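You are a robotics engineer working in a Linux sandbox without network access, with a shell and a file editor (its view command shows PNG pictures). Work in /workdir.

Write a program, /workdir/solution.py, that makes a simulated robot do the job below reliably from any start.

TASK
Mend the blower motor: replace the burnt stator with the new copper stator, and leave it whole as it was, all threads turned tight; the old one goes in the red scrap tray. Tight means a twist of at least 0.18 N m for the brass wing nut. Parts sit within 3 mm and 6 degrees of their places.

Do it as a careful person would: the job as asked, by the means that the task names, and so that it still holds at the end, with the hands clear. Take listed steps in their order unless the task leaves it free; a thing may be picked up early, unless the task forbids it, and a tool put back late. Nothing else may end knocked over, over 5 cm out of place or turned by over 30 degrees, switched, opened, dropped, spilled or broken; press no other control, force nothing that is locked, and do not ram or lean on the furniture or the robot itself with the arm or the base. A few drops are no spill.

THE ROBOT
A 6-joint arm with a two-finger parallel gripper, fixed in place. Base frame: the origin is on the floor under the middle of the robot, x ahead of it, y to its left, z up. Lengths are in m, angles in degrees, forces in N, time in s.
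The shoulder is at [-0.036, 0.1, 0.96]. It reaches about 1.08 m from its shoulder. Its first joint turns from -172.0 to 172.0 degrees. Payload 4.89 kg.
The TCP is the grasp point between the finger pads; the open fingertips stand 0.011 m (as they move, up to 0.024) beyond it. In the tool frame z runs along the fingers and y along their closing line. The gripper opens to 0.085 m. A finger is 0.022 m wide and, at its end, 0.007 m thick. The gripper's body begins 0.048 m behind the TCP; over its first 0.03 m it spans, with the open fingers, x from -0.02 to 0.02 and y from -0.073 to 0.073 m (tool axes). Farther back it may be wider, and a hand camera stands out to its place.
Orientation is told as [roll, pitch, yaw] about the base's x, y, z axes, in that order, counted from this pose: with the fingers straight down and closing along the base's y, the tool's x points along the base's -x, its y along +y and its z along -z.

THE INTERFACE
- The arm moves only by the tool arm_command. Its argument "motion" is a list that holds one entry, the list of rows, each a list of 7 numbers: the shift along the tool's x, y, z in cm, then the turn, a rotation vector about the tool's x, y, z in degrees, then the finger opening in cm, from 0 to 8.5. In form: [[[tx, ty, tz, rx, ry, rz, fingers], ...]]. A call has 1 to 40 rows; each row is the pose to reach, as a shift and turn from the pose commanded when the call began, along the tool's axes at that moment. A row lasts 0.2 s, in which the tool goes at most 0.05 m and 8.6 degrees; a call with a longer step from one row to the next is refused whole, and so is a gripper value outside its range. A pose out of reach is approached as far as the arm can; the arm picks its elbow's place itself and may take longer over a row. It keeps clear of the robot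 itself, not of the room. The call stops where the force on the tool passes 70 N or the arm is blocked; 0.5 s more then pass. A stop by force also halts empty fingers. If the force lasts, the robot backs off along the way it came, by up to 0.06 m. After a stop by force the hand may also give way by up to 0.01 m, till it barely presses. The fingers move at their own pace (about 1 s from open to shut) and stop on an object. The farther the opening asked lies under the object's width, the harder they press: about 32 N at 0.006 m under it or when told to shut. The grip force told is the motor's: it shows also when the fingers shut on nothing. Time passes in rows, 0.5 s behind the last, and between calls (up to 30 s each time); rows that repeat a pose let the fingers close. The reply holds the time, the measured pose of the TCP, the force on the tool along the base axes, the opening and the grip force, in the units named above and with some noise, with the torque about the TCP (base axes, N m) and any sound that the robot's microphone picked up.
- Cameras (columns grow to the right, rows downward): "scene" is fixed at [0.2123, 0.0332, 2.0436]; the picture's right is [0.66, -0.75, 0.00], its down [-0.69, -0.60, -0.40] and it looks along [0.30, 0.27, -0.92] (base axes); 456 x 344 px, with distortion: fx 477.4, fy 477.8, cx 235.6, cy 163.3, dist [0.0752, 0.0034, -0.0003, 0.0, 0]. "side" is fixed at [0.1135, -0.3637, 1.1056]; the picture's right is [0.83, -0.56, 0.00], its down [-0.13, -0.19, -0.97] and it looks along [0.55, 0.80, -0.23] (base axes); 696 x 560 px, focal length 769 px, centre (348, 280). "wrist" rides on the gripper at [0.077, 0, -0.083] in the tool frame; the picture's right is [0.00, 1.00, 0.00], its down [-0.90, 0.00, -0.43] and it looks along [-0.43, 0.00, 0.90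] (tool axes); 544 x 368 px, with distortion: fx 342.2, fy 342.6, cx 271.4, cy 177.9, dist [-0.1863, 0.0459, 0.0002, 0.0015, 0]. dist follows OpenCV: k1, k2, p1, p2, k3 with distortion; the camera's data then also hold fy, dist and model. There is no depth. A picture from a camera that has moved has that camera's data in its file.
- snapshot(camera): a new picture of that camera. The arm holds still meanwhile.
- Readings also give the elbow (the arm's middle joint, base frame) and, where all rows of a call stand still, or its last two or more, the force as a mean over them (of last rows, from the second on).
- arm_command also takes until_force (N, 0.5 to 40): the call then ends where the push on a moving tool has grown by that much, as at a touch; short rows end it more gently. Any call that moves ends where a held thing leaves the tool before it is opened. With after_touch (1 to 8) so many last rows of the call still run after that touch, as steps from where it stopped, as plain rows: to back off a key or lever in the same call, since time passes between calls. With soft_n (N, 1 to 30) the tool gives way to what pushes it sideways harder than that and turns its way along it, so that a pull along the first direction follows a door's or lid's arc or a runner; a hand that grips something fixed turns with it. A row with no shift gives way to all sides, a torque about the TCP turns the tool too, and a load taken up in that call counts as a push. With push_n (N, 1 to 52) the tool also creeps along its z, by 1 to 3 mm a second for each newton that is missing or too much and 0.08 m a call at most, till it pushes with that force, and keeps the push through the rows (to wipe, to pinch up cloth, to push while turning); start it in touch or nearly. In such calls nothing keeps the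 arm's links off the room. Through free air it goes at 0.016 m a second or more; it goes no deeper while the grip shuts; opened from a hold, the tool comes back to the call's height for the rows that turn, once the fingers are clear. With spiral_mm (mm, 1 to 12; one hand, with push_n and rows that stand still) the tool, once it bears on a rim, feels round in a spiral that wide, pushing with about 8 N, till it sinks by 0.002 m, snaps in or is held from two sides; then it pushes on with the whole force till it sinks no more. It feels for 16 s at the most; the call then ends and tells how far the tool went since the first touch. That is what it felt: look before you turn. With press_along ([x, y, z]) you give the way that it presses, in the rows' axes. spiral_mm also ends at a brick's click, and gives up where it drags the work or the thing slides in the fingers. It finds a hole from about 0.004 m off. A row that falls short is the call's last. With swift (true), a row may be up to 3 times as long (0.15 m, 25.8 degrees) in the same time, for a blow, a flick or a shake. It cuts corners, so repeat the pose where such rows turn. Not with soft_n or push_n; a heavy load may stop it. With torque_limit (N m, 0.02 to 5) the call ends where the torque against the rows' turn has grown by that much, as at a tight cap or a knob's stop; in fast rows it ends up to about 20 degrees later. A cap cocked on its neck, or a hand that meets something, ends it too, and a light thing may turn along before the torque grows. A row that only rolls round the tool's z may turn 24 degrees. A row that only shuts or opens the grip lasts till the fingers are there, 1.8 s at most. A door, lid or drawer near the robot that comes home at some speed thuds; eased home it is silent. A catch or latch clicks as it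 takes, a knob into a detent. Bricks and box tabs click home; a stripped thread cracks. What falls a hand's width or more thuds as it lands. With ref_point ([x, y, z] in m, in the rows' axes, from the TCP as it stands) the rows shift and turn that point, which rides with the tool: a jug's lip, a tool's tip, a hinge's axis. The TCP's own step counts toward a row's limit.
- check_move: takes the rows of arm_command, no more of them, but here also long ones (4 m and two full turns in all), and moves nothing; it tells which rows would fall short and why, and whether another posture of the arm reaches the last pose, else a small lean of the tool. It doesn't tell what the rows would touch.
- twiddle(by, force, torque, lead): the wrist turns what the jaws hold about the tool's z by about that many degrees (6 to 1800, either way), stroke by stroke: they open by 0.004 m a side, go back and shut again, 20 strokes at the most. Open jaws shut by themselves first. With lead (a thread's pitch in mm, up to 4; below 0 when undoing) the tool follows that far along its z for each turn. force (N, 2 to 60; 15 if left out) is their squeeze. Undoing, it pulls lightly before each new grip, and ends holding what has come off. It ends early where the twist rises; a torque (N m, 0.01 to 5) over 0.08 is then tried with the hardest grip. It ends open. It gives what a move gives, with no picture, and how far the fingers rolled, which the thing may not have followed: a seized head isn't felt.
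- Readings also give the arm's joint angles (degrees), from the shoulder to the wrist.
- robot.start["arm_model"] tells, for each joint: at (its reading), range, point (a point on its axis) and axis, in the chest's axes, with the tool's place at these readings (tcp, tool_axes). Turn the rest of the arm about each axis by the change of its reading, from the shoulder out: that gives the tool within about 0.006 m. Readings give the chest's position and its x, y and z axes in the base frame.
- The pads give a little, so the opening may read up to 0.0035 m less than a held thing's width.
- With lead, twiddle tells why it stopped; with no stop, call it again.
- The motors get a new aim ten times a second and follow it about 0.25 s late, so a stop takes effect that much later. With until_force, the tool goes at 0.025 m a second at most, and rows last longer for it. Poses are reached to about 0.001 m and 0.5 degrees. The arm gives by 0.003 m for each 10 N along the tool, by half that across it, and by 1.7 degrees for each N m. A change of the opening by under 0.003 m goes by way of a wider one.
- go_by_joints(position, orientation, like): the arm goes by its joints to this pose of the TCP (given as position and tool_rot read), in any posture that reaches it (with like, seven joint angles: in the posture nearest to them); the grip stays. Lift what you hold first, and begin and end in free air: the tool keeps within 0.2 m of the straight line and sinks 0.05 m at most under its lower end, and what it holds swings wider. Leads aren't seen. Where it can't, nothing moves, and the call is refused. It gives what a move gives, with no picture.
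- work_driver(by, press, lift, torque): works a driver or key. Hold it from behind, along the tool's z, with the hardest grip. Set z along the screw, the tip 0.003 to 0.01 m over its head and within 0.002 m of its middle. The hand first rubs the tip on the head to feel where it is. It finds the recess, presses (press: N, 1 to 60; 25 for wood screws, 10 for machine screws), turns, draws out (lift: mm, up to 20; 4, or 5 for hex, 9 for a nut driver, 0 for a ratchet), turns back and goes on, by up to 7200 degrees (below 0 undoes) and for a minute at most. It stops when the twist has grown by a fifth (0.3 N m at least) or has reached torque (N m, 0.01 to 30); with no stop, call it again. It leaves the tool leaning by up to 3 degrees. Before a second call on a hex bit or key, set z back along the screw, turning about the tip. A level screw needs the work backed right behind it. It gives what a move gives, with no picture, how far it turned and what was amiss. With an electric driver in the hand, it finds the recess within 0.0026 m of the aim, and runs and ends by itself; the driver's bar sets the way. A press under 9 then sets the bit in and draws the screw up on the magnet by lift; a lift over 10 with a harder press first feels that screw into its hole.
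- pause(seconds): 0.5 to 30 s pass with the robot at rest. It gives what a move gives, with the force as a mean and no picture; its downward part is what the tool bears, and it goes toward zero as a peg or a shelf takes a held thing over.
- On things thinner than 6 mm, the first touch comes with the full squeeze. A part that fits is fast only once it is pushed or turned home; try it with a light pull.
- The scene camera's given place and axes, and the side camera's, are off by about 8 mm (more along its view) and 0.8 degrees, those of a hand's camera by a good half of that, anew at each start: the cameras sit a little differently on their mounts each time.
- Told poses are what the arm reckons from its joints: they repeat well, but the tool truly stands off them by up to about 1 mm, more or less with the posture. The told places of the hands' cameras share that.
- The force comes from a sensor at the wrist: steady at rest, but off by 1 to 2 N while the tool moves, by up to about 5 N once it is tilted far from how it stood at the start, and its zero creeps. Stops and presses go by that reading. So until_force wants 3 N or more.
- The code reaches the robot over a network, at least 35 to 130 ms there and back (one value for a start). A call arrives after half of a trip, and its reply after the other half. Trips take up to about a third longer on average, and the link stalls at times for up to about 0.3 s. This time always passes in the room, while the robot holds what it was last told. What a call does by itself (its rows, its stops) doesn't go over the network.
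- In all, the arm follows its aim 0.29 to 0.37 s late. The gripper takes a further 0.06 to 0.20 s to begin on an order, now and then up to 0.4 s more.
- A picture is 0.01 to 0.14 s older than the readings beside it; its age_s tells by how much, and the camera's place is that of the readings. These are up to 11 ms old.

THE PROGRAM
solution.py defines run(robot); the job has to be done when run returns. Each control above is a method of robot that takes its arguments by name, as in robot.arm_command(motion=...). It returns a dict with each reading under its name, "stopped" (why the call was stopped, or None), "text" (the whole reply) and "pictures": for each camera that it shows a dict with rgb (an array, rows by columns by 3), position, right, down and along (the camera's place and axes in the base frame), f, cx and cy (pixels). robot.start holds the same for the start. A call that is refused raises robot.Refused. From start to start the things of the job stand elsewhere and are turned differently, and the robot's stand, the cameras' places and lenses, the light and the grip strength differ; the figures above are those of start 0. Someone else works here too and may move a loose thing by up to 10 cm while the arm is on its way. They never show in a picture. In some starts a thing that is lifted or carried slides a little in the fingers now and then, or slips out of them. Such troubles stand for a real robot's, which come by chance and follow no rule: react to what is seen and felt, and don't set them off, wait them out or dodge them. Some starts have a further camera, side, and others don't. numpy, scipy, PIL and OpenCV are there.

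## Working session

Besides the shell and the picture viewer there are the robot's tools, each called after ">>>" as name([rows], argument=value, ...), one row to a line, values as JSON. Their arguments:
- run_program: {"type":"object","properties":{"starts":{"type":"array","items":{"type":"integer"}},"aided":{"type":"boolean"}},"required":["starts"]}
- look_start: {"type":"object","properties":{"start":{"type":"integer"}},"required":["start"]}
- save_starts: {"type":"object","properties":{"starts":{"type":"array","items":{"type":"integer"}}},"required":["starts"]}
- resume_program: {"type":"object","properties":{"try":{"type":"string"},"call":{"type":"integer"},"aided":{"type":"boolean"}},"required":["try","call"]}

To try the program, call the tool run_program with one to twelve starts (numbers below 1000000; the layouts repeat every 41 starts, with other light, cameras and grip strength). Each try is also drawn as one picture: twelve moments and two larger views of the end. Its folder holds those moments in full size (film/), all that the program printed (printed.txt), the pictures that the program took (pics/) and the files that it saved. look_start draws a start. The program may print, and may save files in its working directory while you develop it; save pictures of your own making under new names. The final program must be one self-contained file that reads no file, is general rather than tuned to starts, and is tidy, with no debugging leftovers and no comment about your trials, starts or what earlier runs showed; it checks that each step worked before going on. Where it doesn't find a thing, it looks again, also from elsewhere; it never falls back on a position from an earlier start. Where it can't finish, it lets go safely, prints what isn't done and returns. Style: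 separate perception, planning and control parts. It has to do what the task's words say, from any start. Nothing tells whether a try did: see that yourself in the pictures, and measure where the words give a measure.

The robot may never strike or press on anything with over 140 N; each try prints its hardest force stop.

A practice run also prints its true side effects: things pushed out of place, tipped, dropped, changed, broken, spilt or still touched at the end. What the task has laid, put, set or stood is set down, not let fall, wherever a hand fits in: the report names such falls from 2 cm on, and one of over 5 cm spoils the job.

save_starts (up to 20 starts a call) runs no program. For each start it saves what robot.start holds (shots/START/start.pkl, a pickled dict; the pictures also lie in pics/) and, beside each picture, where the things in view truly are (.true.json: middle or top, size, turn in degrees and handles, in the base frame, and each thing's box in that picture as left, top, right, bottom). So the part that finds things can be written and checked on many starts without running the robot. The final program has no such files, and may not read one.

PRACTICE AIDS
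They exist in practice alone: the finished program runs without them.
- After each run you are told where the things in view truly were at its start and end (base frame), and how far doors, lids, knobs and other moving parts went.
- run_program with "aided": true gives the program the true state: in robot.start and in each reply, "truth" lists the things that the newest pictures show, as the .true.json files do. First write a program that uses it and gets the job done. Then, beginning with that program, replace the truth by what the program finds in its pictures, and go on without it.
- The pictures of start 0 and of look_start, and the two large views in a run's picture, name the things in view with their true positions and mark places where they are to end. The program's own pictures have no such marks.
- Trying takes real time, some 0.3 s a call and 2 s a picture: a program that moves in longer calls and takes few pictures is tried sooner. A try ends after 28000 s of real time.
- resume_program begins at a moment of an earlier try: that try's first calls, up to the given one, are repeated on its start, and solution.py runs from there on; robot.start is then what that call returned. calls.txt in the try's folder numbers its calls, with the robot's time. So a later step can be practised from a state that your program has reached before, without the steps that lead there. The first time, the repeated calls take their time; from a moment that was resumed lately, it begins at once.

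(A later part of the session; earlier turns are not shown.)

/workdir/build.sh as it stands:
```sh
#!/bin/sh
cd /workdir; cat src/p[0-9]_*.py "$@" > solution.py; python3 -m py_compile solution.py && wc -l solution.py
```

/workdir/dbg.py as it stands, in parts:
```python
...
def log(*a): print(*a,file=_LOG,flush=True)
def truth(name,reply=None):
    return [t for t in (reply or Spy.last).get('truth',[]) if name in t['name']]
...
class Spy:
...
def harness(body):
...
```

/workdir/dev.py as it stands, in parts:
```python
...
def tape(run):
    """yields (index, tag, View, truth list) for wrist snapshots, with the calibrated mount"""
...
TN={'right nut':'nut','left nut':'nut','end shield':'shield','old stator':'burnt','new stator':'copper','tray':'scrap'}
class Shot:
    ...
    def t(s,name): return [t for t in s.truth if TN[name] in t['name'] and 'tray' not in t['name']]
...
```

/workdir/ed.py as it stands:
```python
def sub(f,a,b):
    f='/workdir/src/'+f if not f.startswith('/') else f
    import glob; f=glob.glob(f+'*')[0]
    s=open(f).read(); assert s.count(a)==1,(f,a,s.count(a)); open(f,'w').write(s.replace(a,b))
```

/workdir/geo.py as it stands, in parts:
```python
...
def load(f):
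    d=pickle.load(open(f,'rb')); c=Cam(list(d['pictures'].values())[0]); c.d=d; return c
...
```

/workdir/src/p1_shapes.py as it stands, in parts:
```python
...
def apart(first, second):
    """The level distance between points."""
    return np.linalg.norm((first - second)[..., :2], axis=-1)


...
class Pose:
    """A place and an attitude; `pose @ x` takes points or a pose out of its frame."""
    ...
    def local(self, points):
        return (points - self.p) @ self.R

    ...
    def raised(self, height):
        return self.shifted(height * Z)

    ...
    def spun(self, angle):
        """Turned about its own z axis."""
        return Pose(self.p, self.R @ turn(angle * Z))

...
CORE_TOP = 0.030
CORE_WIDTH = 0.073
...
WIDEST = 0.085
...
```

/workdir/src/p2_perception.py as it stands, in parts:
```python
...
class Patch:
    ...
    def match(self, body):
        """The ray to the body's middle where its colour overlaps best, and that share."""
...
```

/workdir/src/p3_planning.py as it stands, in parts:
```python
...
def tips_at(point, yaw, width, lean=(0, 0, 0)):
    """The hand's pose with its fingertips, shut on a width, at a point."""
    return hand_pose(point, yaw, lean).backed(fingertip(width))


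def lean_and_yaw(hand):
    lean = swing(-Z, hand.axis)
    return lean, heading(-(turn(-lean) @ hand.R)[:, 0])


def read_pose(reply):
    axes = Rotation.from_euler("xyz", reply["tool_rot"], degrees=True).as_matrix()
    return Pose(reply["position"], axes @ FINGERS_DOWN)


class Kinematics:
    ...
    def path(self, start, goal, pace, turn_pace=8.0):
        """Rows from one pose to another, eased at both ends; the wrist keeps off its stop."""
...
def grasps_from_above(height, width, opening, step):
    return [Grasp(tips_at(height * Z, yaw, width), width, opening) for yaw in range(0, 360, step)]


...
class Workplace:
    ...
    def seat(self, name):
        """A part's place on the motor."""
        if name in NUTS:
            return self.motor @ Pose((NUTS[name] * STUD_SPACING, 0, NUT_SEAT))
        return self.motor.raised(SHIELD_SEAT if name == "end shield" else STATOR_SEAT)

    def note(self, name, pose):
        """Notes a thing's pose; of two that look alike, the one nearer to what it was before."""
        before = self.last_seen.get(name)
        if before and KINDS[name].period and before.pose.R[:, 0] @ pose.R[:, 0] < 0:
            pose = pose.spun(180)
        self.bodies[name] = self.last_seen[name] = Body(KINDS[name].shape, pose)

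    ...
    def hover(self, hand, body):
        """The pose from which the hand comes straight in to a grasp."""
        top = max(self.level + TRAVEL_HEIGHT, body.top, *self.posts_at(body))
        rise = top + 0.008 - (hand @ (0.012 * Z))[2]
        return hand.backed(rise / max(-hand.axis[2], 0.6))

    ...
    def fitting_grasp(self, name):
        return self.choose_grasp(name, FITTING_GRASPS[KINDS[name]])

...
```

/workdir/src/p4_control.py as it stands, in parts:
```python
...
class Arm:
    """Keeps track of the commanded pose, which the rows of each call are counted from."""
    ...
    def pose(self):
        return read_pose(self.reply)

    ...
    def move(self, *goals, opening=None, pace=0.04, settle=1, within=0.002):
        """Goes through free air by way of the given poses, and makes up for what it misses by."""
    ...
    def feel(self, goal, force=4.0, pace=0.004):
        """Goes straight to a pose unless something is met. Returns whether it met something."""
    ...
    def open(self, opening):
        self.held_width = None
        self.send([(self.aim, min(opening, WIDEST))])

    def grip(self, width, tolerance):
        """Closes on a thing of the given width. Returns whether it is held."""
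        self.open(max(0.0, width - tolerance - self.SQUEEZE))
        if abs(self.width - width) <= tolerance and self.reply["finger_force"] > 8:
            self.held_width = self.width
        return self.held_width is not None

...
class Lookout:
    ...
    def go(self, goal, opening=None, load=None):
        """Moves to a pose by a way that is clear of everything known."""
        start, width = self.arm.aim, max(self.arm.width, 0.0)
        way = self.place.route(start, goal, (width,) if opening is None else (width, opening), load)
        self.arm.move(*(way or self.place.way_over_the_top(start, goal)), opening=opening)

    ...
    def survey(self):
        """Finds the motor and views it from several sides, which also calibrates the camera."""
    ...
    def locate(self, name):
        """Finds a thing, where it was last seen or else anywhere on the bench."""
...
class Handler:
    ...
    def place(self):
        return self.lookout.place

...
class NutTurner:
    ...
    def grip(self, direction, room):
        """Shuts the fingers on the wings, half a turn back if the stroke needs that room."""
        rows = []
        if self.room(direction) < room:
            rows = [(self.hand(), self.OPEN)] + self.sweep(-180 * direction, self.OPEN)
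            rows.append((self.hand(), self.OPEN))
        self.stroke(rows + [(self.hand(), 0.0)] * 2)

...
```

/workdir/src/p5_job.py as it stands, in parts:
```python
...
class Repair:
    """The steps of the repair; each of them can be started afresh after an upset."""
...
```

```bash
cd /workdir && cat > t67.py <<'EOF'
exec(open('dev.py').read())
import os,re,collections
N=collections.Counter()
for run in sorted(glob.glob('runs/02[56]_start*')+glob.glob('runs/03[189]_start*')):
    if not os.path.exists(run+'/tape.pkl'): continue
    T=pickle.load(open(run+'/tape.pkl','rb')); L=open(run+'/log.txt').read().split('\n')
    took={}
    n=0
    for l in L:
        m=re.match(r'\s+(\d+) ',l)
        if m: n=int(m[1])
        if l.startswith('TOOK'): took[n]=re.match(r'TOOK (.*?) lean',l)[1]
    for i,name in took.items():
        rel=[]; w0=T[i][2]['width']; ref=None
        for e in T[i:i+14]:
            if e[0]!='arm_command': continue
            r=e[2]
            if abs(r['width']-w0)>0.002 or 'let_go' in e[3]: break
            ts=[t for t in r.get('truth',[]) if TN[name] in t['name']]
            if not ts: continue
            h=read_pose(r); t=min(ts,key=lambda t:np.linalg.norm(h.p-t['centre'])); p=h.local(np.array(t['centre']))*1000
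            if ref is None: ref=p
            rel.append((r['time_s']-T[i][2]['time_s'],p-ref,e[3].split('.')[-2],t.get('tilt')))
        key=name.split()[-1] if 'nut' in name else name; N[key]+=1
        big=[x for x in rel if np.linalg.norm(x[1])>1.9]
        if big and np.linalg.norm(big[0][1])<30: print(run[5:],name,'t %.1f'%big[0][0],big[0][1].round(1),big[0][2],big[0][3],'last',rel[-1][1].round(1))
print(N)
EOF
python3 t67.py
```

```text
025_start29 left nut t 9.3 [-1.  -0.3  3.1] start_nut 0 last [-0.8  0.1  2.1]
025_start29 left nut t 6.7 [-0.   0.8  2. ] start_nut 0 last [0.1 0.4 2.3]
025_start9 old stator t 8.7 [-1.1 -0.3  1.5] go 2 last [-0.3  0.3  1.6]
025_start9 right nut t 5.5 [-0.9 -0.1  2.9] go 0 last [-0.6 -0.2  2.9]
026_start17 right nut t 5.3 [ 0.3 -0.   1.9] go 0 last [0.2 0.6 2.5]
026_start19 left nut t 9.6 [0.1 0.6 2.6] go 0 last [-0.4  0.   2.3]
026_start26 end shield t 5.9 [0.1 0.  3.4] go 0 last [ 0.7 -0.   3.4]
031_start50 left nut t 13.4 [ 1.9 -1.1  0.6] start_nut 0 last [ 1.1 -1.7  1. ]
038_start83 right nut t 14.2 [-0.6 -1.6  1.2] start_nut 0 last [-0.6 -1.6  1.2]
038_start89 right nut t 13.5 [ 1.5 -0.8  0.9] start_nut 0 last [ 1.5 -0.8  0.9]
038_start89 left nut t 9.7 [ 2.1 -1.4  0.6] go 0 last [ 1.8 -1.8  0.8]
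038_start93 new stator t 2.9 [0.9 0.3 2.4] lift 0 last [-0.2  0.1  2.4]
039_start101 end shield t 7.1 [0.7 0.1 2.9] go 0 last [ 0.4 -0.   2.5]
039_start93 old stator t 8.6 [-0.  -0.1  2.9] go 0 last [ 0.1 -0.8  2.9]
039_start93 right nut t 7.9 [ 0.3 -0.   2. ] start_nut 1 last [ 0.  -0.3  2.4]
Counter({'nut': 235, 'end shield': 114, 'new stator': 66, 'old stator': 60})
```

```bash
cd /workdir; cat > exU.py <<'EOF'
def body(robot):
    rep=Repair(robot); rep.lookout.survey(); arm=rep.arm; place=rep.place; name='new stator'
    rep.lookout.locate(name)
    off=place.bodies[name].middle-truth('copper',dict(truth=Spy.seen))[0]['centre']
    rng=np.random.default_rng(int(abs(place.motor.p[0]*1e6))); tally={}
    grasp=place.fitting_grasp(name); yaw=lean_and_yaw(place.bodies[name].pose@grasp.hand)[1]
    rep.lookout.go(place.hover(place.bodies[name].pose@grasp.hand,place.bodies[name]),WIDEST)
    home=place.bodies[name].middle
    for k in range(40):
        depth=(0.0065,0.013)[rng.integers(2)]
        t=truth('copper')[0]
        if 3<t['tilt']<177: break
        p=np.array(t['centre'])+off
        if apart(p,home)>0.003:
            place.note(name,Pose(p-0.019*Z)); grasp=place.fitting_grasp(name)
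            if grasp is None: break
            yaw=lean_and_yaw(place.bodies[name].pose@grasp.hand)[1]; home=p
        hand=tips_at(p+(CORE_TOP-0.019-depth)*Z,yaw,CORE_WIDTH)
        try:
            arm.move(hand.raised(0.035),opening=WIDEST,settle=0)
            if arm.feel(hand,pace=0.005) or not arm.grip(CORE_WIDTH,0.003):
                arm.open(WIDEST); arm.move(hand.raised(0.04)); continue
        except Upset: continue
        res='ok'
        try:
            arm.feel(hand.raised(0.046),force=20,pace=0.005)
            arm.move(hand.raised(0.1)); arm.move(hand.raised(0.012))
            z=truth('copper')[0]['centre'][2]+off[2]-p[2]-(arm.pose.p[2]-hand.p[2])
            if z<-0.0015: res='slide'
            arm.feel(hand.raised(-0.001),force=3,pace=0.003)
        except Upset: res='slip'
        log('CYCLE',k,depth,res); tally[depth,res]=tally.get((depth,res),0)+1
        arm.open(WIDEST); arm.move(hand.raised(0.04),settle=0)
    print(sorted(tally.items()))
run=harness(body)
EOF
./build.sh dbg.py exU.py
```

```text
2270 solution.py
```

>>> run_program(starts=[93,94,95,99,82,68,41,104], aided=true)

```text
start 93: the program ran to its end; ended at 194 s after 111 calls; force stops 0; side effects: none; picture: runs/040_start93/film.png
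truly, at the start (base frame, m): new copper stator middle [0.761, 0.523, 0.754], turned -158.0 degrees; motor rotor middle [0.68, 0.63, 0.818], turned -90.0 degrees; motor end shield middle [0.68, 0.63, 0.821], turned -90.0 degrees; brass wing nut middle [0.68, 0.677, 0.837], turned -90.0 degrees; brass wing nut middle [0.68, 0.583, 0.837], turned -90.0 degrees; burnt stator middle [0.68, 0.63, 0.797], turned -90.0 degrees; motor scrap top [0.739, 0.346, 0.739], turned 176.0 degrees
truly, at the end (base frame, m): new copper stator middle [0.752, 0.542, 0.758], turned -157.0 degrees; motor rotor middle [0.68, 0.63, 0.818], turned -90.0 degrees; motor end shield middle [0.68, 0.63, 0.821], turned -90.0 degrees; brass wing nut middle [0.68, 0.677, 0.837], turned -90.0 degrees; brass wing nut middle [0.68, 0.583, 0.837], turned -90.0 degrees; burnt stator middle [0.68, 0.63, 0.797], turned -90.0 degrees; motor scrap top [0.739, 0.346, 0.739], turned 176.0 degrees; blower motor leaflet middle [0.94, 0.597, 0.868], turned -89.0 degrees; red scrap tray middle [0.739, 0.346, 0.749], turned 176.0 degrees; rotor block middle [0.765, 0.795, 0.747], turned -90.0 degrees; green plug middle [0.677, 0.161, 0.741], turned -90.0 degrees; green lead middle [0.58, 0.135, 0.738]
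[((0.0065, 'ok'), 4), ((0.0065, 'slip'), 1), ((0.013, 'ok'), 5)]
calls 111 t 194.4 cpu 2

start 94: the program ran to its end; ended at 650 s after 370 calls; force stops 0; side effects: none; picture: runs/040_start94/film.png
truly, at the start (base frame, m): new copper stator middle [0.598, 0.369, 0.754], turned 165.0 degrees; motor rotor middle [0.68, 0.48, 0.818], turned -90.0 degrees; motor end shield middle [0.68, 0.48, 0.821], turned -90.0 degrees; brass wing nut middle [0.68, 0.527, 0.837], turned -90.0 degrees; brass wing nut middle [0.68, 0.433, 0.837], turned -90.0 degrees; burnt stator middle [0.68, 0.48, 0.797], turned -90.0 degrees; motor scrap top [0.695, 0.19, 0.739], turned -81.0 degrees; red scrap tray middle [0.695, 0.19, 0.749], turned -81.0 degrees; green lead middle [0.58, -0.015, 0.738]
truly, at the end (base frame, m): new copper stator middle [0.564, 0.426, 0.754], turned 174.0 degrees; motor rotor middle [0.68, 0.48, 0.818], turned -90.0 degrees; motor end shield middle [0.68, 0.48, 0.821], turned -90.0 degrees; brass wing nut middle [0.68, 0.527, 0.837], turned -90.0 degrees; brass wing nut middle [0.68, 0.433, 0.837], turned -90.0 degrees; burnt stator middle [0.68, 0.48, 0.797], turned -90.0 degrees; motor scrap top [0.695, 0.19, 0.739], turned -81.0 degrees; red scrap tray middle [0.695, 0.19, 0.749], turned -81.0 degrees; rotor block middle [0.765, 0.645, 0.747], turned -90.0 degrees; blower motor leaflet middle [0.941, 0.468, 0.868], turned -91.0 degrees; green plug middle [0.677, 0.011, 0.741], turned -90.0 degrees
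[((0.0065, 'ok'), 18), ((0.0065, 'slip'), 4), ((0.013, 'ok'), 17), ((0.013, 'slide'), 1)]
calls 370 t 649.8 cpu 3

start 95: the program ran to its end; ended at 241 s after 145 calls; force stops 0; side effects: none; picture: runs/040_start95/film.png
truly, at the start (base frame, m): new copper stator middle [0.859, 0.297, 0.754], turned 93.0 degrees; motor rotor middle [0.78, 0.43, 0.818], turned -90.0 degrees; motor end shield middle [0.78, 0.43, 0.821], turned -90.0 degrees; brass wing nut middle [0.78, 0.477, 0.837], turned -90.0 degrees; brass wing nut middle [0.78, 0.383, 0.837], turned -90.0 degrees; burnt stator middle [0.78, 0.43, 0.797], turned -90.0 degrees; motor scrap top [0.662, 0.241, 0.739], turned -75.0 degrees; red scrap tray middle [0.662, 0.241, 0.749], turned -75.0 degrees
truly, at the end (base frame, m): new copper stator middle [0.909, 0.31, 0.772], turned 102.0 degrees; motor rotor middle [0.78, 0.43, 0.818], turned -90.0 degrees; motor end shield middle [0.78, 0.43, 0.821], turned -90.0 degrees; brass wing nut middle [0.78, 0.477, 0.837], turned -90.0 degrees; brass wing nut middle [0.78, 0.383, 0.837], turned -90.0 degrees; burnt stator middle [0.78, 0.43, 0.797], turned -90.0 degrees; motor scrap top [0.662, 0.241, 0.739], turned -75.0 degrees; red scrap tray middle [0.662, 0.241, 0.749], turned -75.0 degrees; blower motor leaflet middle [1.034, 0.513, 0.868], turned -93.0 degrees; rotor block middle [0.865, 0.595, 0.747], turned -90.0 degrees; green plug middle [0.777, -0.039, 0.741], turned -90.0 degrees; green plug middle [0.777, -0.091, 0.741], turned -90.0 degrees; green lead middle [0.68, -0.065, 0.738]
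[((0.0065, 'ok'), 6), ((0.0065, 'slide'), 1), ((0.0065, 'slip'), 2), ((0.013, 'ok'), 5)]
calls 145 t 241.1 cpu 2

start 99: the program ran to its end; ended at 658 s after 377 calls; force stops 0; side effects: none; picture: runs/040_start99/film.png
truly, at the start (base frame, m): new copper stator middle [0.603, 0.293, 0.754], turned 122.0 degrees; motor rotor middle [0.68, 0.43, 0.818], turned -90.0 degrees; motor end shield middle [0.68, 0.43, 0.821], turned -90.0 degrees; brass wing nut middle [0.68, 0.477, 0.837], turned -90.0 degrees; brass wing nut middle [0.68, 0.383, 0.837], turned -90.0 degrees; burnt stator middle [0.68, 0.43, 0.797], turned -90.0 degrees; motor scrap top [0.737, 0.254, 0.739], turned -97.0 degrees
truly, at the end (base frame, m): new copper stator middle [0.597, 0.283, 0.754], turned 123.0 degrees; motor rotor middle [0.68, 0.43, 0.818], turned -90.0 degrees; motor end shield middle [0.68, 0.43, 0.821], turned -90.0 degrees; brass wing nut middle [0.68, 0.477, 0.837], turned -90.0 degrees; brass wing nut middle [0.68, 0.383, 0.837], turned -90.0 degrees; burnt stator middle [0.68, 0.43, 0.797], turned -90.0 degrees; motor scrap top [0.737, 0.254, 0.739], turned -97.0 degrees; red scrap tray middle [0.737, 0.254, 0.749], turned -97.0 degrees; green plug middle [0.677, -0.039, 0.741], turned -90.0 degrees; blower motor leaflet middle [0.924, 0.419, 0.868], turned -89.0 degrees; green lead middle [0.58, -0.065, 0.738]; rotor block middle [0.765, 0.595, 0.747], turned -90.0 degrees; green plug middle [0.677, -0.091, 0.741], turned -90.0 degrees
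[((0.0065, 'ok'), 20), ((0.0065, 'slip'), 1), ((0.013, 'ok'), 18), ((0.013, 'slip'), 1)]
calls 377 t 658.1 cpu 3

start 82: the program ran to its end; ended at 241 s after 138 calls; force stops 0; side effects: none; picture: runs/040_start82/film.png
truly, at the start (base frame, m): new copper stator middle [0.73, 0.301, 0.754], turned -39.0 degrees; motor rotor middle [0.68, 0.43, 0.818], turned -90.0 degrees; motor end shield middle [0.68, 0.43, 0.821], turned -90.0 degrees; brass wing nut middle [0.68, 0.477, 0.837], turned -90.0 degrees; brass wing nut middle [0.68, 0.383, 0.837], turned -90.0 degrees; burnt stator middle [0.68, 0.43, 0.797], turned -90.0 degrees; motor scrap top [0.59, 0.155, 0.739], turned -94.0 degrees
truly, at the end (base frame, m): new copper stator middle [0.747, 0.347, 0.758], turned -20.0 degrees; motor rotor middle [0.68, 0.43, 0.818], turned -90.0 degrees; motor end shield middle [0.68, 0.43, 0.821], turned -90.0 degrees; brass wing nut middle [0.68, 0.477, 0.837], turned -90.0 degrees; brass wing nut middle [0.68, 0.383, 0.837], turned -90.0 degrees; burnt stator middle [0.68, 0.43, 0.797], turned -90.0 degrees; motor scrap top [0.59, 0.155, 0.739], turned -94.0 degrees; red scrap tray middle [0.59, 0.155, 0.749], turned -94.0 degrees; blower motor leaflet middle [0.938, 0.429, 0.868], turned -92.0 degrees; rotor block middle [0.765, 0.595, 0.747], turned -90.0 degrees; green plug middle [0.677, -0.039, 0.741], turned -90.0 degrees; green lead middle [0.58, -0.065, 0.738]; green plug middle [0.677, -0.091, 0.741], turned -90.0 degrees
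[((0.0065, 'ok'), 6), ((0.0065, 'slip'), 1), ((0.013, 'ok'), 6)]
calls 138 t 241.3 cpu 2

start 68: the program ran to its end; ended at 659 s after 373 calls; force stops 0; side effects: none; picture: runs/040_start68/film.png
truly, at the start (base frame, m): new copper stator middle [0.645, 0.457, 0.754], turned 69.0 degrees; motor rotor middle [0.68, 0.58, 0.818], turned -90.0 degrees; motor end shield middle [0.68, 0.58, 0.821], turned -90.0 degrees; brass wing nut middle [0.68, 0.627, 0.837], turned -90.0 degrees; brass wing nut middle [0.68, 0.533, 0.837], turned -90.0 degrees; burnt stator middle [0.68, 0.58, 0.797], turned -90.0 degrees; motor scrap top [0.617, 0.283, 0.739], turned -88.0 degrees; green lead middle [0.58, 0.085, 0.738]; red scrap tray middle [0.617, 0.283, 0.749], turned -88.0 degrees; green plug middle [0.677, 0.111, 0.741], turned -90.0 degrees; green plug middle [0.677, 0.059, 0.741], turned -90.0 degrees; red lead middle [0.579, -0.055, 0.738]; red plug middle [0.677, -0.029, 0.741], turned -90.0 degrees
truly, at the end (base frame, m): new copper stator middle [0.655, 0.454, 0.754], turned 70.0 degrees; motor rotor middle [0.68, 0.58, 0.818], turned -90.0 degrees; motor end shield middle [0.68, 0.58, 0.821], turned -90.0 degrees; brass wing nut middle [0.68, 0.627, 0.837], turned -90.0 degrees; brass wing nut middle [0.68, 0.533, 0.837], turned -90.0 degrees; burnt stator middle [0.68, 0.58, 0.797], turned -90.0 degrees; motor scrap top [0.617, 0.283, 0.739], turned -88.0 degrees; red scrap tray middle [0.617, 0.283, 0.749], turned -88.0 degrees; blower motor leaflet middle [0.93, 0.566, 0.868], turned -89.0 degrees; rotor block middle [0.765, 0.745, 0.747], turned -90.0 degrees; green plug middle [0.677, 0.111, 0.741], turned -90.0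 degrees; green lead middle [0.58, 0.085, 0.738]; green plug middle [0.677, 0.059, 0.741], turned -90.0 degrees
[((0.0065, 'ok'), 19), ((0.0065, 'slip'), 3), ((0.013, 'ok'), 17), ((0.013, 'slide'), 1)]
calls 373 t 659.1 cpu 3

start 41: the program ran to its end; ended at 653 s after 367 calls; force stops 0; side effects: none; picture: runs/040_start41/film.png
truly, at the start (base frame, m): new copper stator middle [0.73, 0.301, 0.754], turned -39.0 degrees; motor rotor middle [0.68, 0.43, 0.818], turned -90.0 degrees; motor end shield middle [0.68, 0.43, 0.821], turned -90.0 degrees; brass wing nut middle [0.68, 0.477, 0.837], turned -90.0 degrees; brass wing nut middle [0.68, 0.383, 0.837], turned -90.0 degrees; burnt stator middle [0.68, 0.43, 0.797], turned -90.0 degrees; motor scrap top [0.59, 0.155, 0.739], turned -94.0 degrees; green lead middle [0.58, -0.065, 0.738]; green plug middle [0.677, -0.039, 0.741], turned -90.0 degrees; green plug middle [0.677, -0.091, 0.741], turned -90.0 degrees; red plug middle [0.677, -0.179, 0.741], turned -90.0 degrees; red lead middle [0.579, -0.205, 0.738]; red plug middle [0.677, -0.231, 0.741], turned -90.0 degrees; red scrap tray middle [0.59, 0.155, 0.749], turned -94.0 degrees
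truly, at the end (base frame, m): new copper stator middle [0.725, 0.318, 0.754], turned -36.0 degrees; motor rotor middle [0.68, 0.43, 0.818], turned -90.0 degrees; motor end shield middle [0.68, 0.43, 0.821], turned -90.0 degrees; brass wing nut middle [0.68, 0.477, 0.837], turned -90.0 degrees; brass wing nut middle [0.68, 0.383, 0.837], turned -90.0 degrees; burnt stator middle [0.68, 0.43, 0.797], turned -90.0 degrees; motor scrap top [0.59, 0.155, 0.739], turned -94.0 degrees; red scrap tray middle [0.59, 0.155, 0.749], turned -94.0 degrees; blower motor leaflet middle [0.938, 0.429, 0.868], turned -92.0 degrees; rotor block middle [0.765, 0.595, 0.747], turned -90.0 degrees; green plug middle [0.677, -0.039, 0.741], turned -90.0 degrees; green lead middle [0.58, -0.065, 0.738]; green plug middle [0.677, -0.091, 0.741], turned -90.0 degrees
[((0.0065, 'ok'), 13), ((0.0065, 'slip'), 4), ((0.013, 'ok'), 21), ((0.013, 'slip'), 2)]
calls 367 t 653.0 cpu 3

start 104: the program ran to its end; ended at 660 s after 370 calls; force stops 0; side effects: none; picture: runs/040_start104/film.png
truly, at the start (base frame, m): new copper stator middle [0.695, 0.343, 0.754], turned -116.0 degrees; motor rotor middle [0.73, 0.48, 0.818], turned -90.0 degrees; motor end shield middle [0.73, 0.48, 0.821], turned -90.0 degrees; brass wing nut middle [0.73, 0.527, 0.837], turned -90.0 degrees; brass wing nut middle [0.73, 0.433, 0.837], turned -90.0 degrees; burnt stator middle [0.73, 0.48, 0.797], turned -90.0 degrees; motor scrap top [0.72, 0.187, 0.739], turned -85.0 degrees; red scrap tray middle [0.72, 0.187, 0.749], turned -85.0 degrees
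truly, at the end (base frame, m): new copper stator middle [0.698, 0.368, 0.754], turned -101.0 degrees; motor rotor middle [0.73, 0.48, 0.818], turned -90.0 degrees; motor end shield middle [0.73, 0.48, 0.821], turned -90.0 degrees; brass wing nut middle [0.73, 0.527, 0.837], turned -90.0 degrees; brass wing nut middle [0.73, 0.433, 0.837], turned -90.0 degrees; burnt stator middle [0.73, 0.48, 0.797], turned -90.0 degrees; red scrap tray middle [0.72, 0.187, 0.749], turned -85.0 degrees; blower motor leaflet middle [0.966, 0.465, 0.868], turned -90.0 degrees; rotor block middle [0.815, 0.645, 0.747], turned -90.0 degrees; green plug middle [0.727, 0.011, 0.741], turned -90.0 degrees; green lead middle [0.63, -0.015, 0.738]; green plug middle [0.727, -0.041, 0.741], turned -90.0 degrees
[((0.0065, 'ok'), 15), ((0.0065, 'slip'), 3), ((0.013, 'ok'), 21), ((0.013, 'slip'), 1)]
calls 370 t 659.6 cpu 3
```

```bash
cd /workdir; python3 - <<'EOF'
s=open('exU.py').read()
s=s.replace("range(40)","range(110)").replace("depth=(0.0065,0.013)[rng.integers(2)]","depth,sq=((0.0065,0.018),(0.0085,0.006),(0.0105,0.006),(0.013,0.006),(0.018,0.006))[rng.integers(5)]; Arm.SQUEEZE=sq")
s=s.replace("arm.move(hand.raised(0.1)); arm.move(hand.raised(0.012))","ff=arm.reply['finger_force']; arm.move(hand.raised(0.05).spun(15)); arm.move(hand.raised(0.012))")
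s=s.replace("log('CYCLE',k,depth,res); tally[depth,res]=tally.get((depth,res),0)+1","log('CYCLE',k,depth,sq,res,ff)").replace("    print(sorted(tally.items()))\n","").replace("res='ok'","res='ok'; ff=0")
open('exU.py','w').write(s)
EOF
./build.sh dbg.py exU.py
```

```text
2269 solution.py
```

>>> run_program(starts=[94,99,68,41,104,93], aided=true)

```text
start 94: the program ran to its end; ended at 1787 s after 1001 calls; force stops 0; side effects: none; picture: runs/041_start94/film.png
truly, at the start (base frame, m): new copper stator middle [0.598, 0.369, 0.754], turned 165.0 degrees; motor rotor middle [0.68, 0.48, 0.818], turned -90.0 degrees; motor end shield middle [0.68, 0.48, 0.821], turned -90.0 degrees; brass wing nut middle [0.68, 0.527, 0.837], turned -90.0 degrees; brass wing nut middle [0.68, 0.433, 0.837], turned -90.0 degrees; burnt stator middle [0.68, 0.48, 0.797], turned -90.0 degrees; motor scrap top [0.695, 0.19, 0.739], turned -81.0 degrees; red scrap tray middle [0.695, 0.19, 0.749], turned -81.0 degrees; green lead middle [0.58, -0.015, 0.738]
truly, at the end (base frame, m): new copper stator middle [0.553, 0.461, 0.754], turned 171.0 degrees; motor rotor middle [0.68, 0.48, 0.818], turned -90.0 degrees; motor end shield middle [0.68, 0.48, 0.821], turned -90.0 degrees; brass wing nut middle [0.68, 0.527, 0.837], turned -90.0 degrees; brass wing nut middle [0.68, 0.433, 0.837], turned -90.0 degrees; burnt stator middle [0.68, 0.48, 0.797], turned -90.0 degrees; motor scrap top [0.695, 0.19, 0.739], turned -81.0 degrees; rotor block middle [0.765, 0.645, 0.747], turned -90.0 degrees; red scrap tray middle [0.695, 0.19, 0.749], turned -81.0 degrees; blower motor leaflet middle [0.941, 0.468, 0.868], turned -91.0 degrees
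calls 1001 t 1786.6 cpu 5

start 99: the program ran to its end; ended at 1767 s after 999 calls; force stops 0; side effects: none; picture: runs/041_start99/film.png
truly, at the start (base frame, m): new copper stator middle [0.603, 0.293, 0.754], turned 122.0 degrees; motor rotor middle [0.68, 0.43, 0.818], turned -90.0 degrees; motor end shield middle [0.68, 0.43, 0.821], turned -90.0 degrees; brass wing nut middle [0.68, 0.477, 0.837], turned -90.0 degrees; brass wing nut middle [0.68, 0.383, 0.837], turned -90.0 degrees; burnt stator middle [0.68, 0.43, 0.797], turned -90.0 degrees; motor scrap top [0.737, 0.254, 0.739], turned -97.0 degrees
truly, at the end (base frame, m): new copper stator middle [0.641, 0.245, 0.754], turned 117.0 degrees; motor rotor middle [0.68, 0.43, 0.818], turned -90.0 degrees; motor end shield middle [0.68, 0.43, 0.821], turned -90.0 degrees; brass wing nut middle [0.68, 0.477, 0.837], turned -90.0 degrees; brass wing nut middle [0.68, 0.383, 0.837], turned -90.0 degrees; burnt stator middle [0.68, 0.43, 0.797], turned -90.0 degrees; motor scrap top [0.741, 0.254, 0.739], turned -96.0 degrees; red scrap tray middle [0.741, 0.254, 0.749], turned -96.0 degrees; green plug middle [0.677, -0.039, 0.741], turned -90.0 degrees; green lead middle [0.58, -0.065, 0.738]; blower motor leaflet middle [0.924, 0.419, 0.868], turned -89.0 degrees; green plug middle [0.677, -0.091, 0.741], turned -90.0 degrees; rotor block middle [0.765, 0.595, 0.747], turned -90.0 degrees; red plug middle [0.677, -0.179, 0.741], turned -90.0 degrees
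calls 999 t 1767.4 cpu 4

start 68: the program ran to its end; ended at 1795 s after 997 calls; force stops 0; side effects: none; picture: runs/041_start68/film.png
truly, at the start (base frame, m): new copper stator middle [0.645, 0.457, 0.754], turned 69.0 degrees; motor rotor middle [0.68, 0.58, 0.818], turned -90.0 degrees; motor end shield middle [0.68, 0.58, 0.821], turned -90.0 degrees; brass wing nut middle [0.68, 0.627, 0.837], turned -90.0 degrees; brass wing nut middle [0.68, 0.533, 0.837], turned -90.0 degrees; burnt stator middle [0.68, 0.58, 0.797], turned -90.0 degrees; motor scrap top [0.617, 0.283, 0.739], turned -88.0 degrees; green lead middle [0.58, 0.085, 0.738]; red scrap tray middle [0.617, 0.283, 0.749], turned -88.0 degrees; green plug middle [0.677, 0.111, 0.741], turned -90.0 degrees; green plug middle [0.677, 0.059, 0.741], turned -90.0 degrees; red lead middle [0.579, -0.055, 0.738]; red plug middle [0.677, -0.029, 0.741], turned -90.0 degrees
truly, at the end (base frame, m): new copper stator middle [0.693, 0.407, 0.754], turned 47.0 degrees; motor rotor middle [0.68, 0.58, 0.818], turned -90.0 degrees; motor end shield middle [0.68, 0.58, 0.821], turned -90.0 degrees; brass wing nut middle [0.68, 0.627, 0.837], turned -90.0 degrees; brass wing nut middle [0.68, 0.533, 0.837], turned -90.0 degrees; burnt stator middle [0.68, 0.58, 0.797], turned -90.0 degrees; motor scrap top [0.617, 0.283, 0.739], turned -88.0 degrees; red scrap tray middle [0.617, 0.283, 0.749], turned -88.0 degrees; blower motor leaflet middle [0.93, 0.566, 0.868], turned -89.0 degrees; green plug middle [0.677, 0.111, 0.741], turned -90.0 degrees; green lead middle [0.58, 0.085, 0.738]; rotor block middle [0.765, 0.745, 0.747], turned -90.0 degrees; green plug middle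 [0.677, 0.059, 0.741], turned -90.0 degrees; red plug middle [0.677, -0.029, 0.741], turned -90.0 degrees
calls 997 t 1795.1 cpu 4

start 41: the program ran to its end; ended at 818 s after 451 calls; force stops 0; side effects: none; picture: runs/041_start41/film.png
truly, at the start (base frame, m): new copper stator middle [0.73, 0.301, 0.754], turned -39.0 degrees; motor rotor middle [0.68, 0.43, 0.818], turned -90.0 degrees; motor end shield middle [0.68, 0.43, 0.821], turned -90.0 degrees; brass wing nut middle [0.68, 0.477, 0.837], turned -90.0 degrees; brass wing nut middle [0.68, 0.383, 0.837], turned -90.0 degrees; burnt stator middle [0.68, 0.43, 0.797], turned -90.0 degrees; motor scrap top [0.59, 0.155, 0.739], turned -94.0 degrees; green lead middle [0.58, -0.065, 0.738]; green plug middle [0.677, -0.039, 0.741], turned -90.0 degrees; green plug middle [0.677, -0.091, 0.741], turned -90.0 degrees; red plug middle [0.677, -0.179, 0.741], turned -90.0 degrees; red lead middle [0.579, -0.205, 0.738]; red plug middle [0.677, -0.231, 0.741], turned -90.0 degrees; red scrap tray middle [0.59, 0.155, 0.749], turned -94.0 degrees
truly, at the end (base frame, m): new copper stator middle [0.743, 0.324, 0.758], turned -33.0 degrees; motor rotor middle [0.68, 0.43, 0.818], turned -90.0 degrees; motor end shield middle [0.68, 0.43, 0.821], turned -90.0 degrees; brass wing nut middle [0.68, 0.477, 0.837], turned -90.0 degrees; brass wing nut middle [0.68, 0.383, 0.837], turned -90.0 degrees; burnt stator middle [0.68, 0.43, 0.797], turned -90.0 degrees; motor scrap top [0.59, 0.155, 0.739], turned -94.0 degrees; blower motor leaflet middle [0.938, 0.429, 0.868], turned -92.0 degrees; red scrap tray middle [0.59, 0.155, 0.749], turned -94.0 degrees; rotor block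 middle [0.765, 0.595, 0.747], turned -90.0 degrees; green plug middle [0.677, -0.039, 0.741], turned -90.0 degrees; green plug middle [0.677, -0.091, 0.741], turned -90.0 degrees; green lead middle [0.58, -0.065, 0.738]
calls 451 t 817.9 cpu 3

start 104: the program ran to its end; ended at 1808 s after 997 calls; force stops 0; side effects: none; picture: runs/041_start104/film.png
truly, at the start (base frame, m): new copper stator middle [0.695, 0.343, 0.754], turned -116.0 degrees; motor rotor middle [0.73, 0.48, 0.818], turned -90.0 degrees; motor end shield middle [0.73, 0.48, 0.821], turned -90.0 degrees; brass wing nut middle [0.73, 0.527, 0.837], turned -90.0 degrees; brass wing nut middle [0.73, 0.433, 0.837], turned -90.0 degrees; burnt stator middle [0.73, 0.48, 0.797], turned -90.0 degrees; motor scrap top [0.72, 0.187, 0.739], turned -85.0 degrees; red scrap tray middle [0.72, 0.187, 0.749], turned -85.0 degrees
truly, at the end (base frame, m): new copper stator middle [0.667, 0.366, 0.754], turned -99.0 degrees; motor rotor middle [0.73, 0.48, 0.818], turned -90.0 degrees; motor end shield middle [0.73, 0.48, 0.821], turned -90.0 degrees; brass wing nut middle [0.73, 0.527, 0.837], turned -90.0 degrees; brass wing nut middle [0.73, 0.433, 0.837], turned -90.0 degrees; burnt stator middle [0.73, 0.48, 0.797], turned -90.0 degrees; red scrap tray middle [0.72, 0.187, 0.749], turned -85.0 degrees; blower motor leaflet middle [0.966, 0.465, 0.868], turned -90.0 degrees; rotor block middle [0.815, 0.645, 0.747], turned -90.0 degrees; green plug middle [0.727, 0.011, 0.741], turned -90.0 degrees; green lead middle [0.63, -0.015, 0.738]; green plug middle [0.727, -0.041, 0.741], turned -90.0 degrees
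calls 997 t 1807.7 cpu 5

start 93: the program ran to its end; ended at 1788 s after 1001 calls; force stops 0; side effects: none; picture: runs/041_start93/film.png
truly, at the start (base frame, m): new copper stator middle [0.761, 0.523, 0.754], turned -158.0 degrees; motor rotor middle [0.68, 0.63, 0.818], turned -90.0 degrees; motor end shield middle [0.68, 0.63, 0.821], turned -90.0 degrees; brass wing nut middle [0.68, 0.677, 0.837], turned -90.0 degrees; brass wing nut middle [0.68, 0.583, 0.837], turned -90.0 degrees; burnt stator middle [0.68, 0.63, 0.797], turned -90.0 degrees; motor scrap top [0.739, 0.346, 0.739], turned 176.0 degrees
truly, at the end (base frame, m): new copper stator middle [0.802, 0.504, 0.754], turned -170.0 degrees; motor rotor middle [0.68, 0.63, 0.818], turned -90.0 degrees; motor end shield middle [0.68, 0.63, 0.821], turned -90.0 degrees; brass wing nut middle [0.68, 0.677, 0.837], turned -90.0 degrees; brass wing nut middle [0.68, 0.583, 0.837], turned -90.0 degrees; burnt stator middle [0.68, 0.63, 0.797], turned -90.0 degrees; motor scrap top [0.739, 0.346, 0.739], turned 176.0 degrees; blower motor leaflet middle [0.94, 0.597, 0.868], turned -89.0 degrees; red scrap tray middle [0.739, 0.346, 0.749], turned 176.0 degrees; rotor block middle [0.765, 0.795, 0.747], turned -90.0 degrees; green plug middle [0.677, 0.161, 0.741], turned -90.0 degrees; green lead middle [0.58, 0.135, 0.738]
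calls 1001 t 1788.0 cpu 4
```

```bash
cd /workdir && cat runs/041_*/log.txt | grep CYCLE | awk '{k=$3" "$4; n[k]++; r[k" "$5]++; if($6>0){f[k]+=$6; c[k]++}} END{for(k in n) print k, n[k], "slip",r[k" slip"]+0,"slide",r[k" slide"]+0, "force", f[k]/c[k]}' | sort
```

```text
0.0065 0.018 130 slip 12 slide 0 force 32.9309
0.0085 0.006 115 slip 3 slide 0 force 26.1768
0.0105 0.006 109 slip 6 slide 1 force 26.3048
0.013 0.006 111 slip 4 slide 6 force 26.6917
0.018 0.006 133 slip 3 slide 2 force 26.9885
```

```bash
cd /workdir; python3 - <<'EOF'
from ed import sub
sub('p3','''WING_GRASPS = grasps_from_above(''','''CORE_DEPTH = 0.012  # the stator is heavy and needs more than the fingers' very tips
WING_GRASPS = grasps_from_above(''')
sub('p3','CORE_TOP - 0.0065, CORE_WIDTH','CORE_TOP - CORE_DEPTH, CORE_WIDTH')
sub('p5','''        place, handler, name, over = self.place, self.handler, "new stator", 0.0055
''','''        place, handler, name, over = self.place, self.handler, "new stator", CORE_DEPTH - 0.001
''')
sub('p5','''"""The palm would meet the shaft, so the stator is let go just over its seat."""''','''"""The palm would meet the shaft, so the stator slides the last bit down the rotor."""''')
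EOF
./build.sh; python3 lint.py; ./build.sh dbg.py
```

```text
2147 solution.py
unused ['brass', 'burnt', 'run']
undefined set()
unused in outline ['_eye']
lines 2148 {100: 0, 105: 0, 110: 0}
2236 solution.py
```

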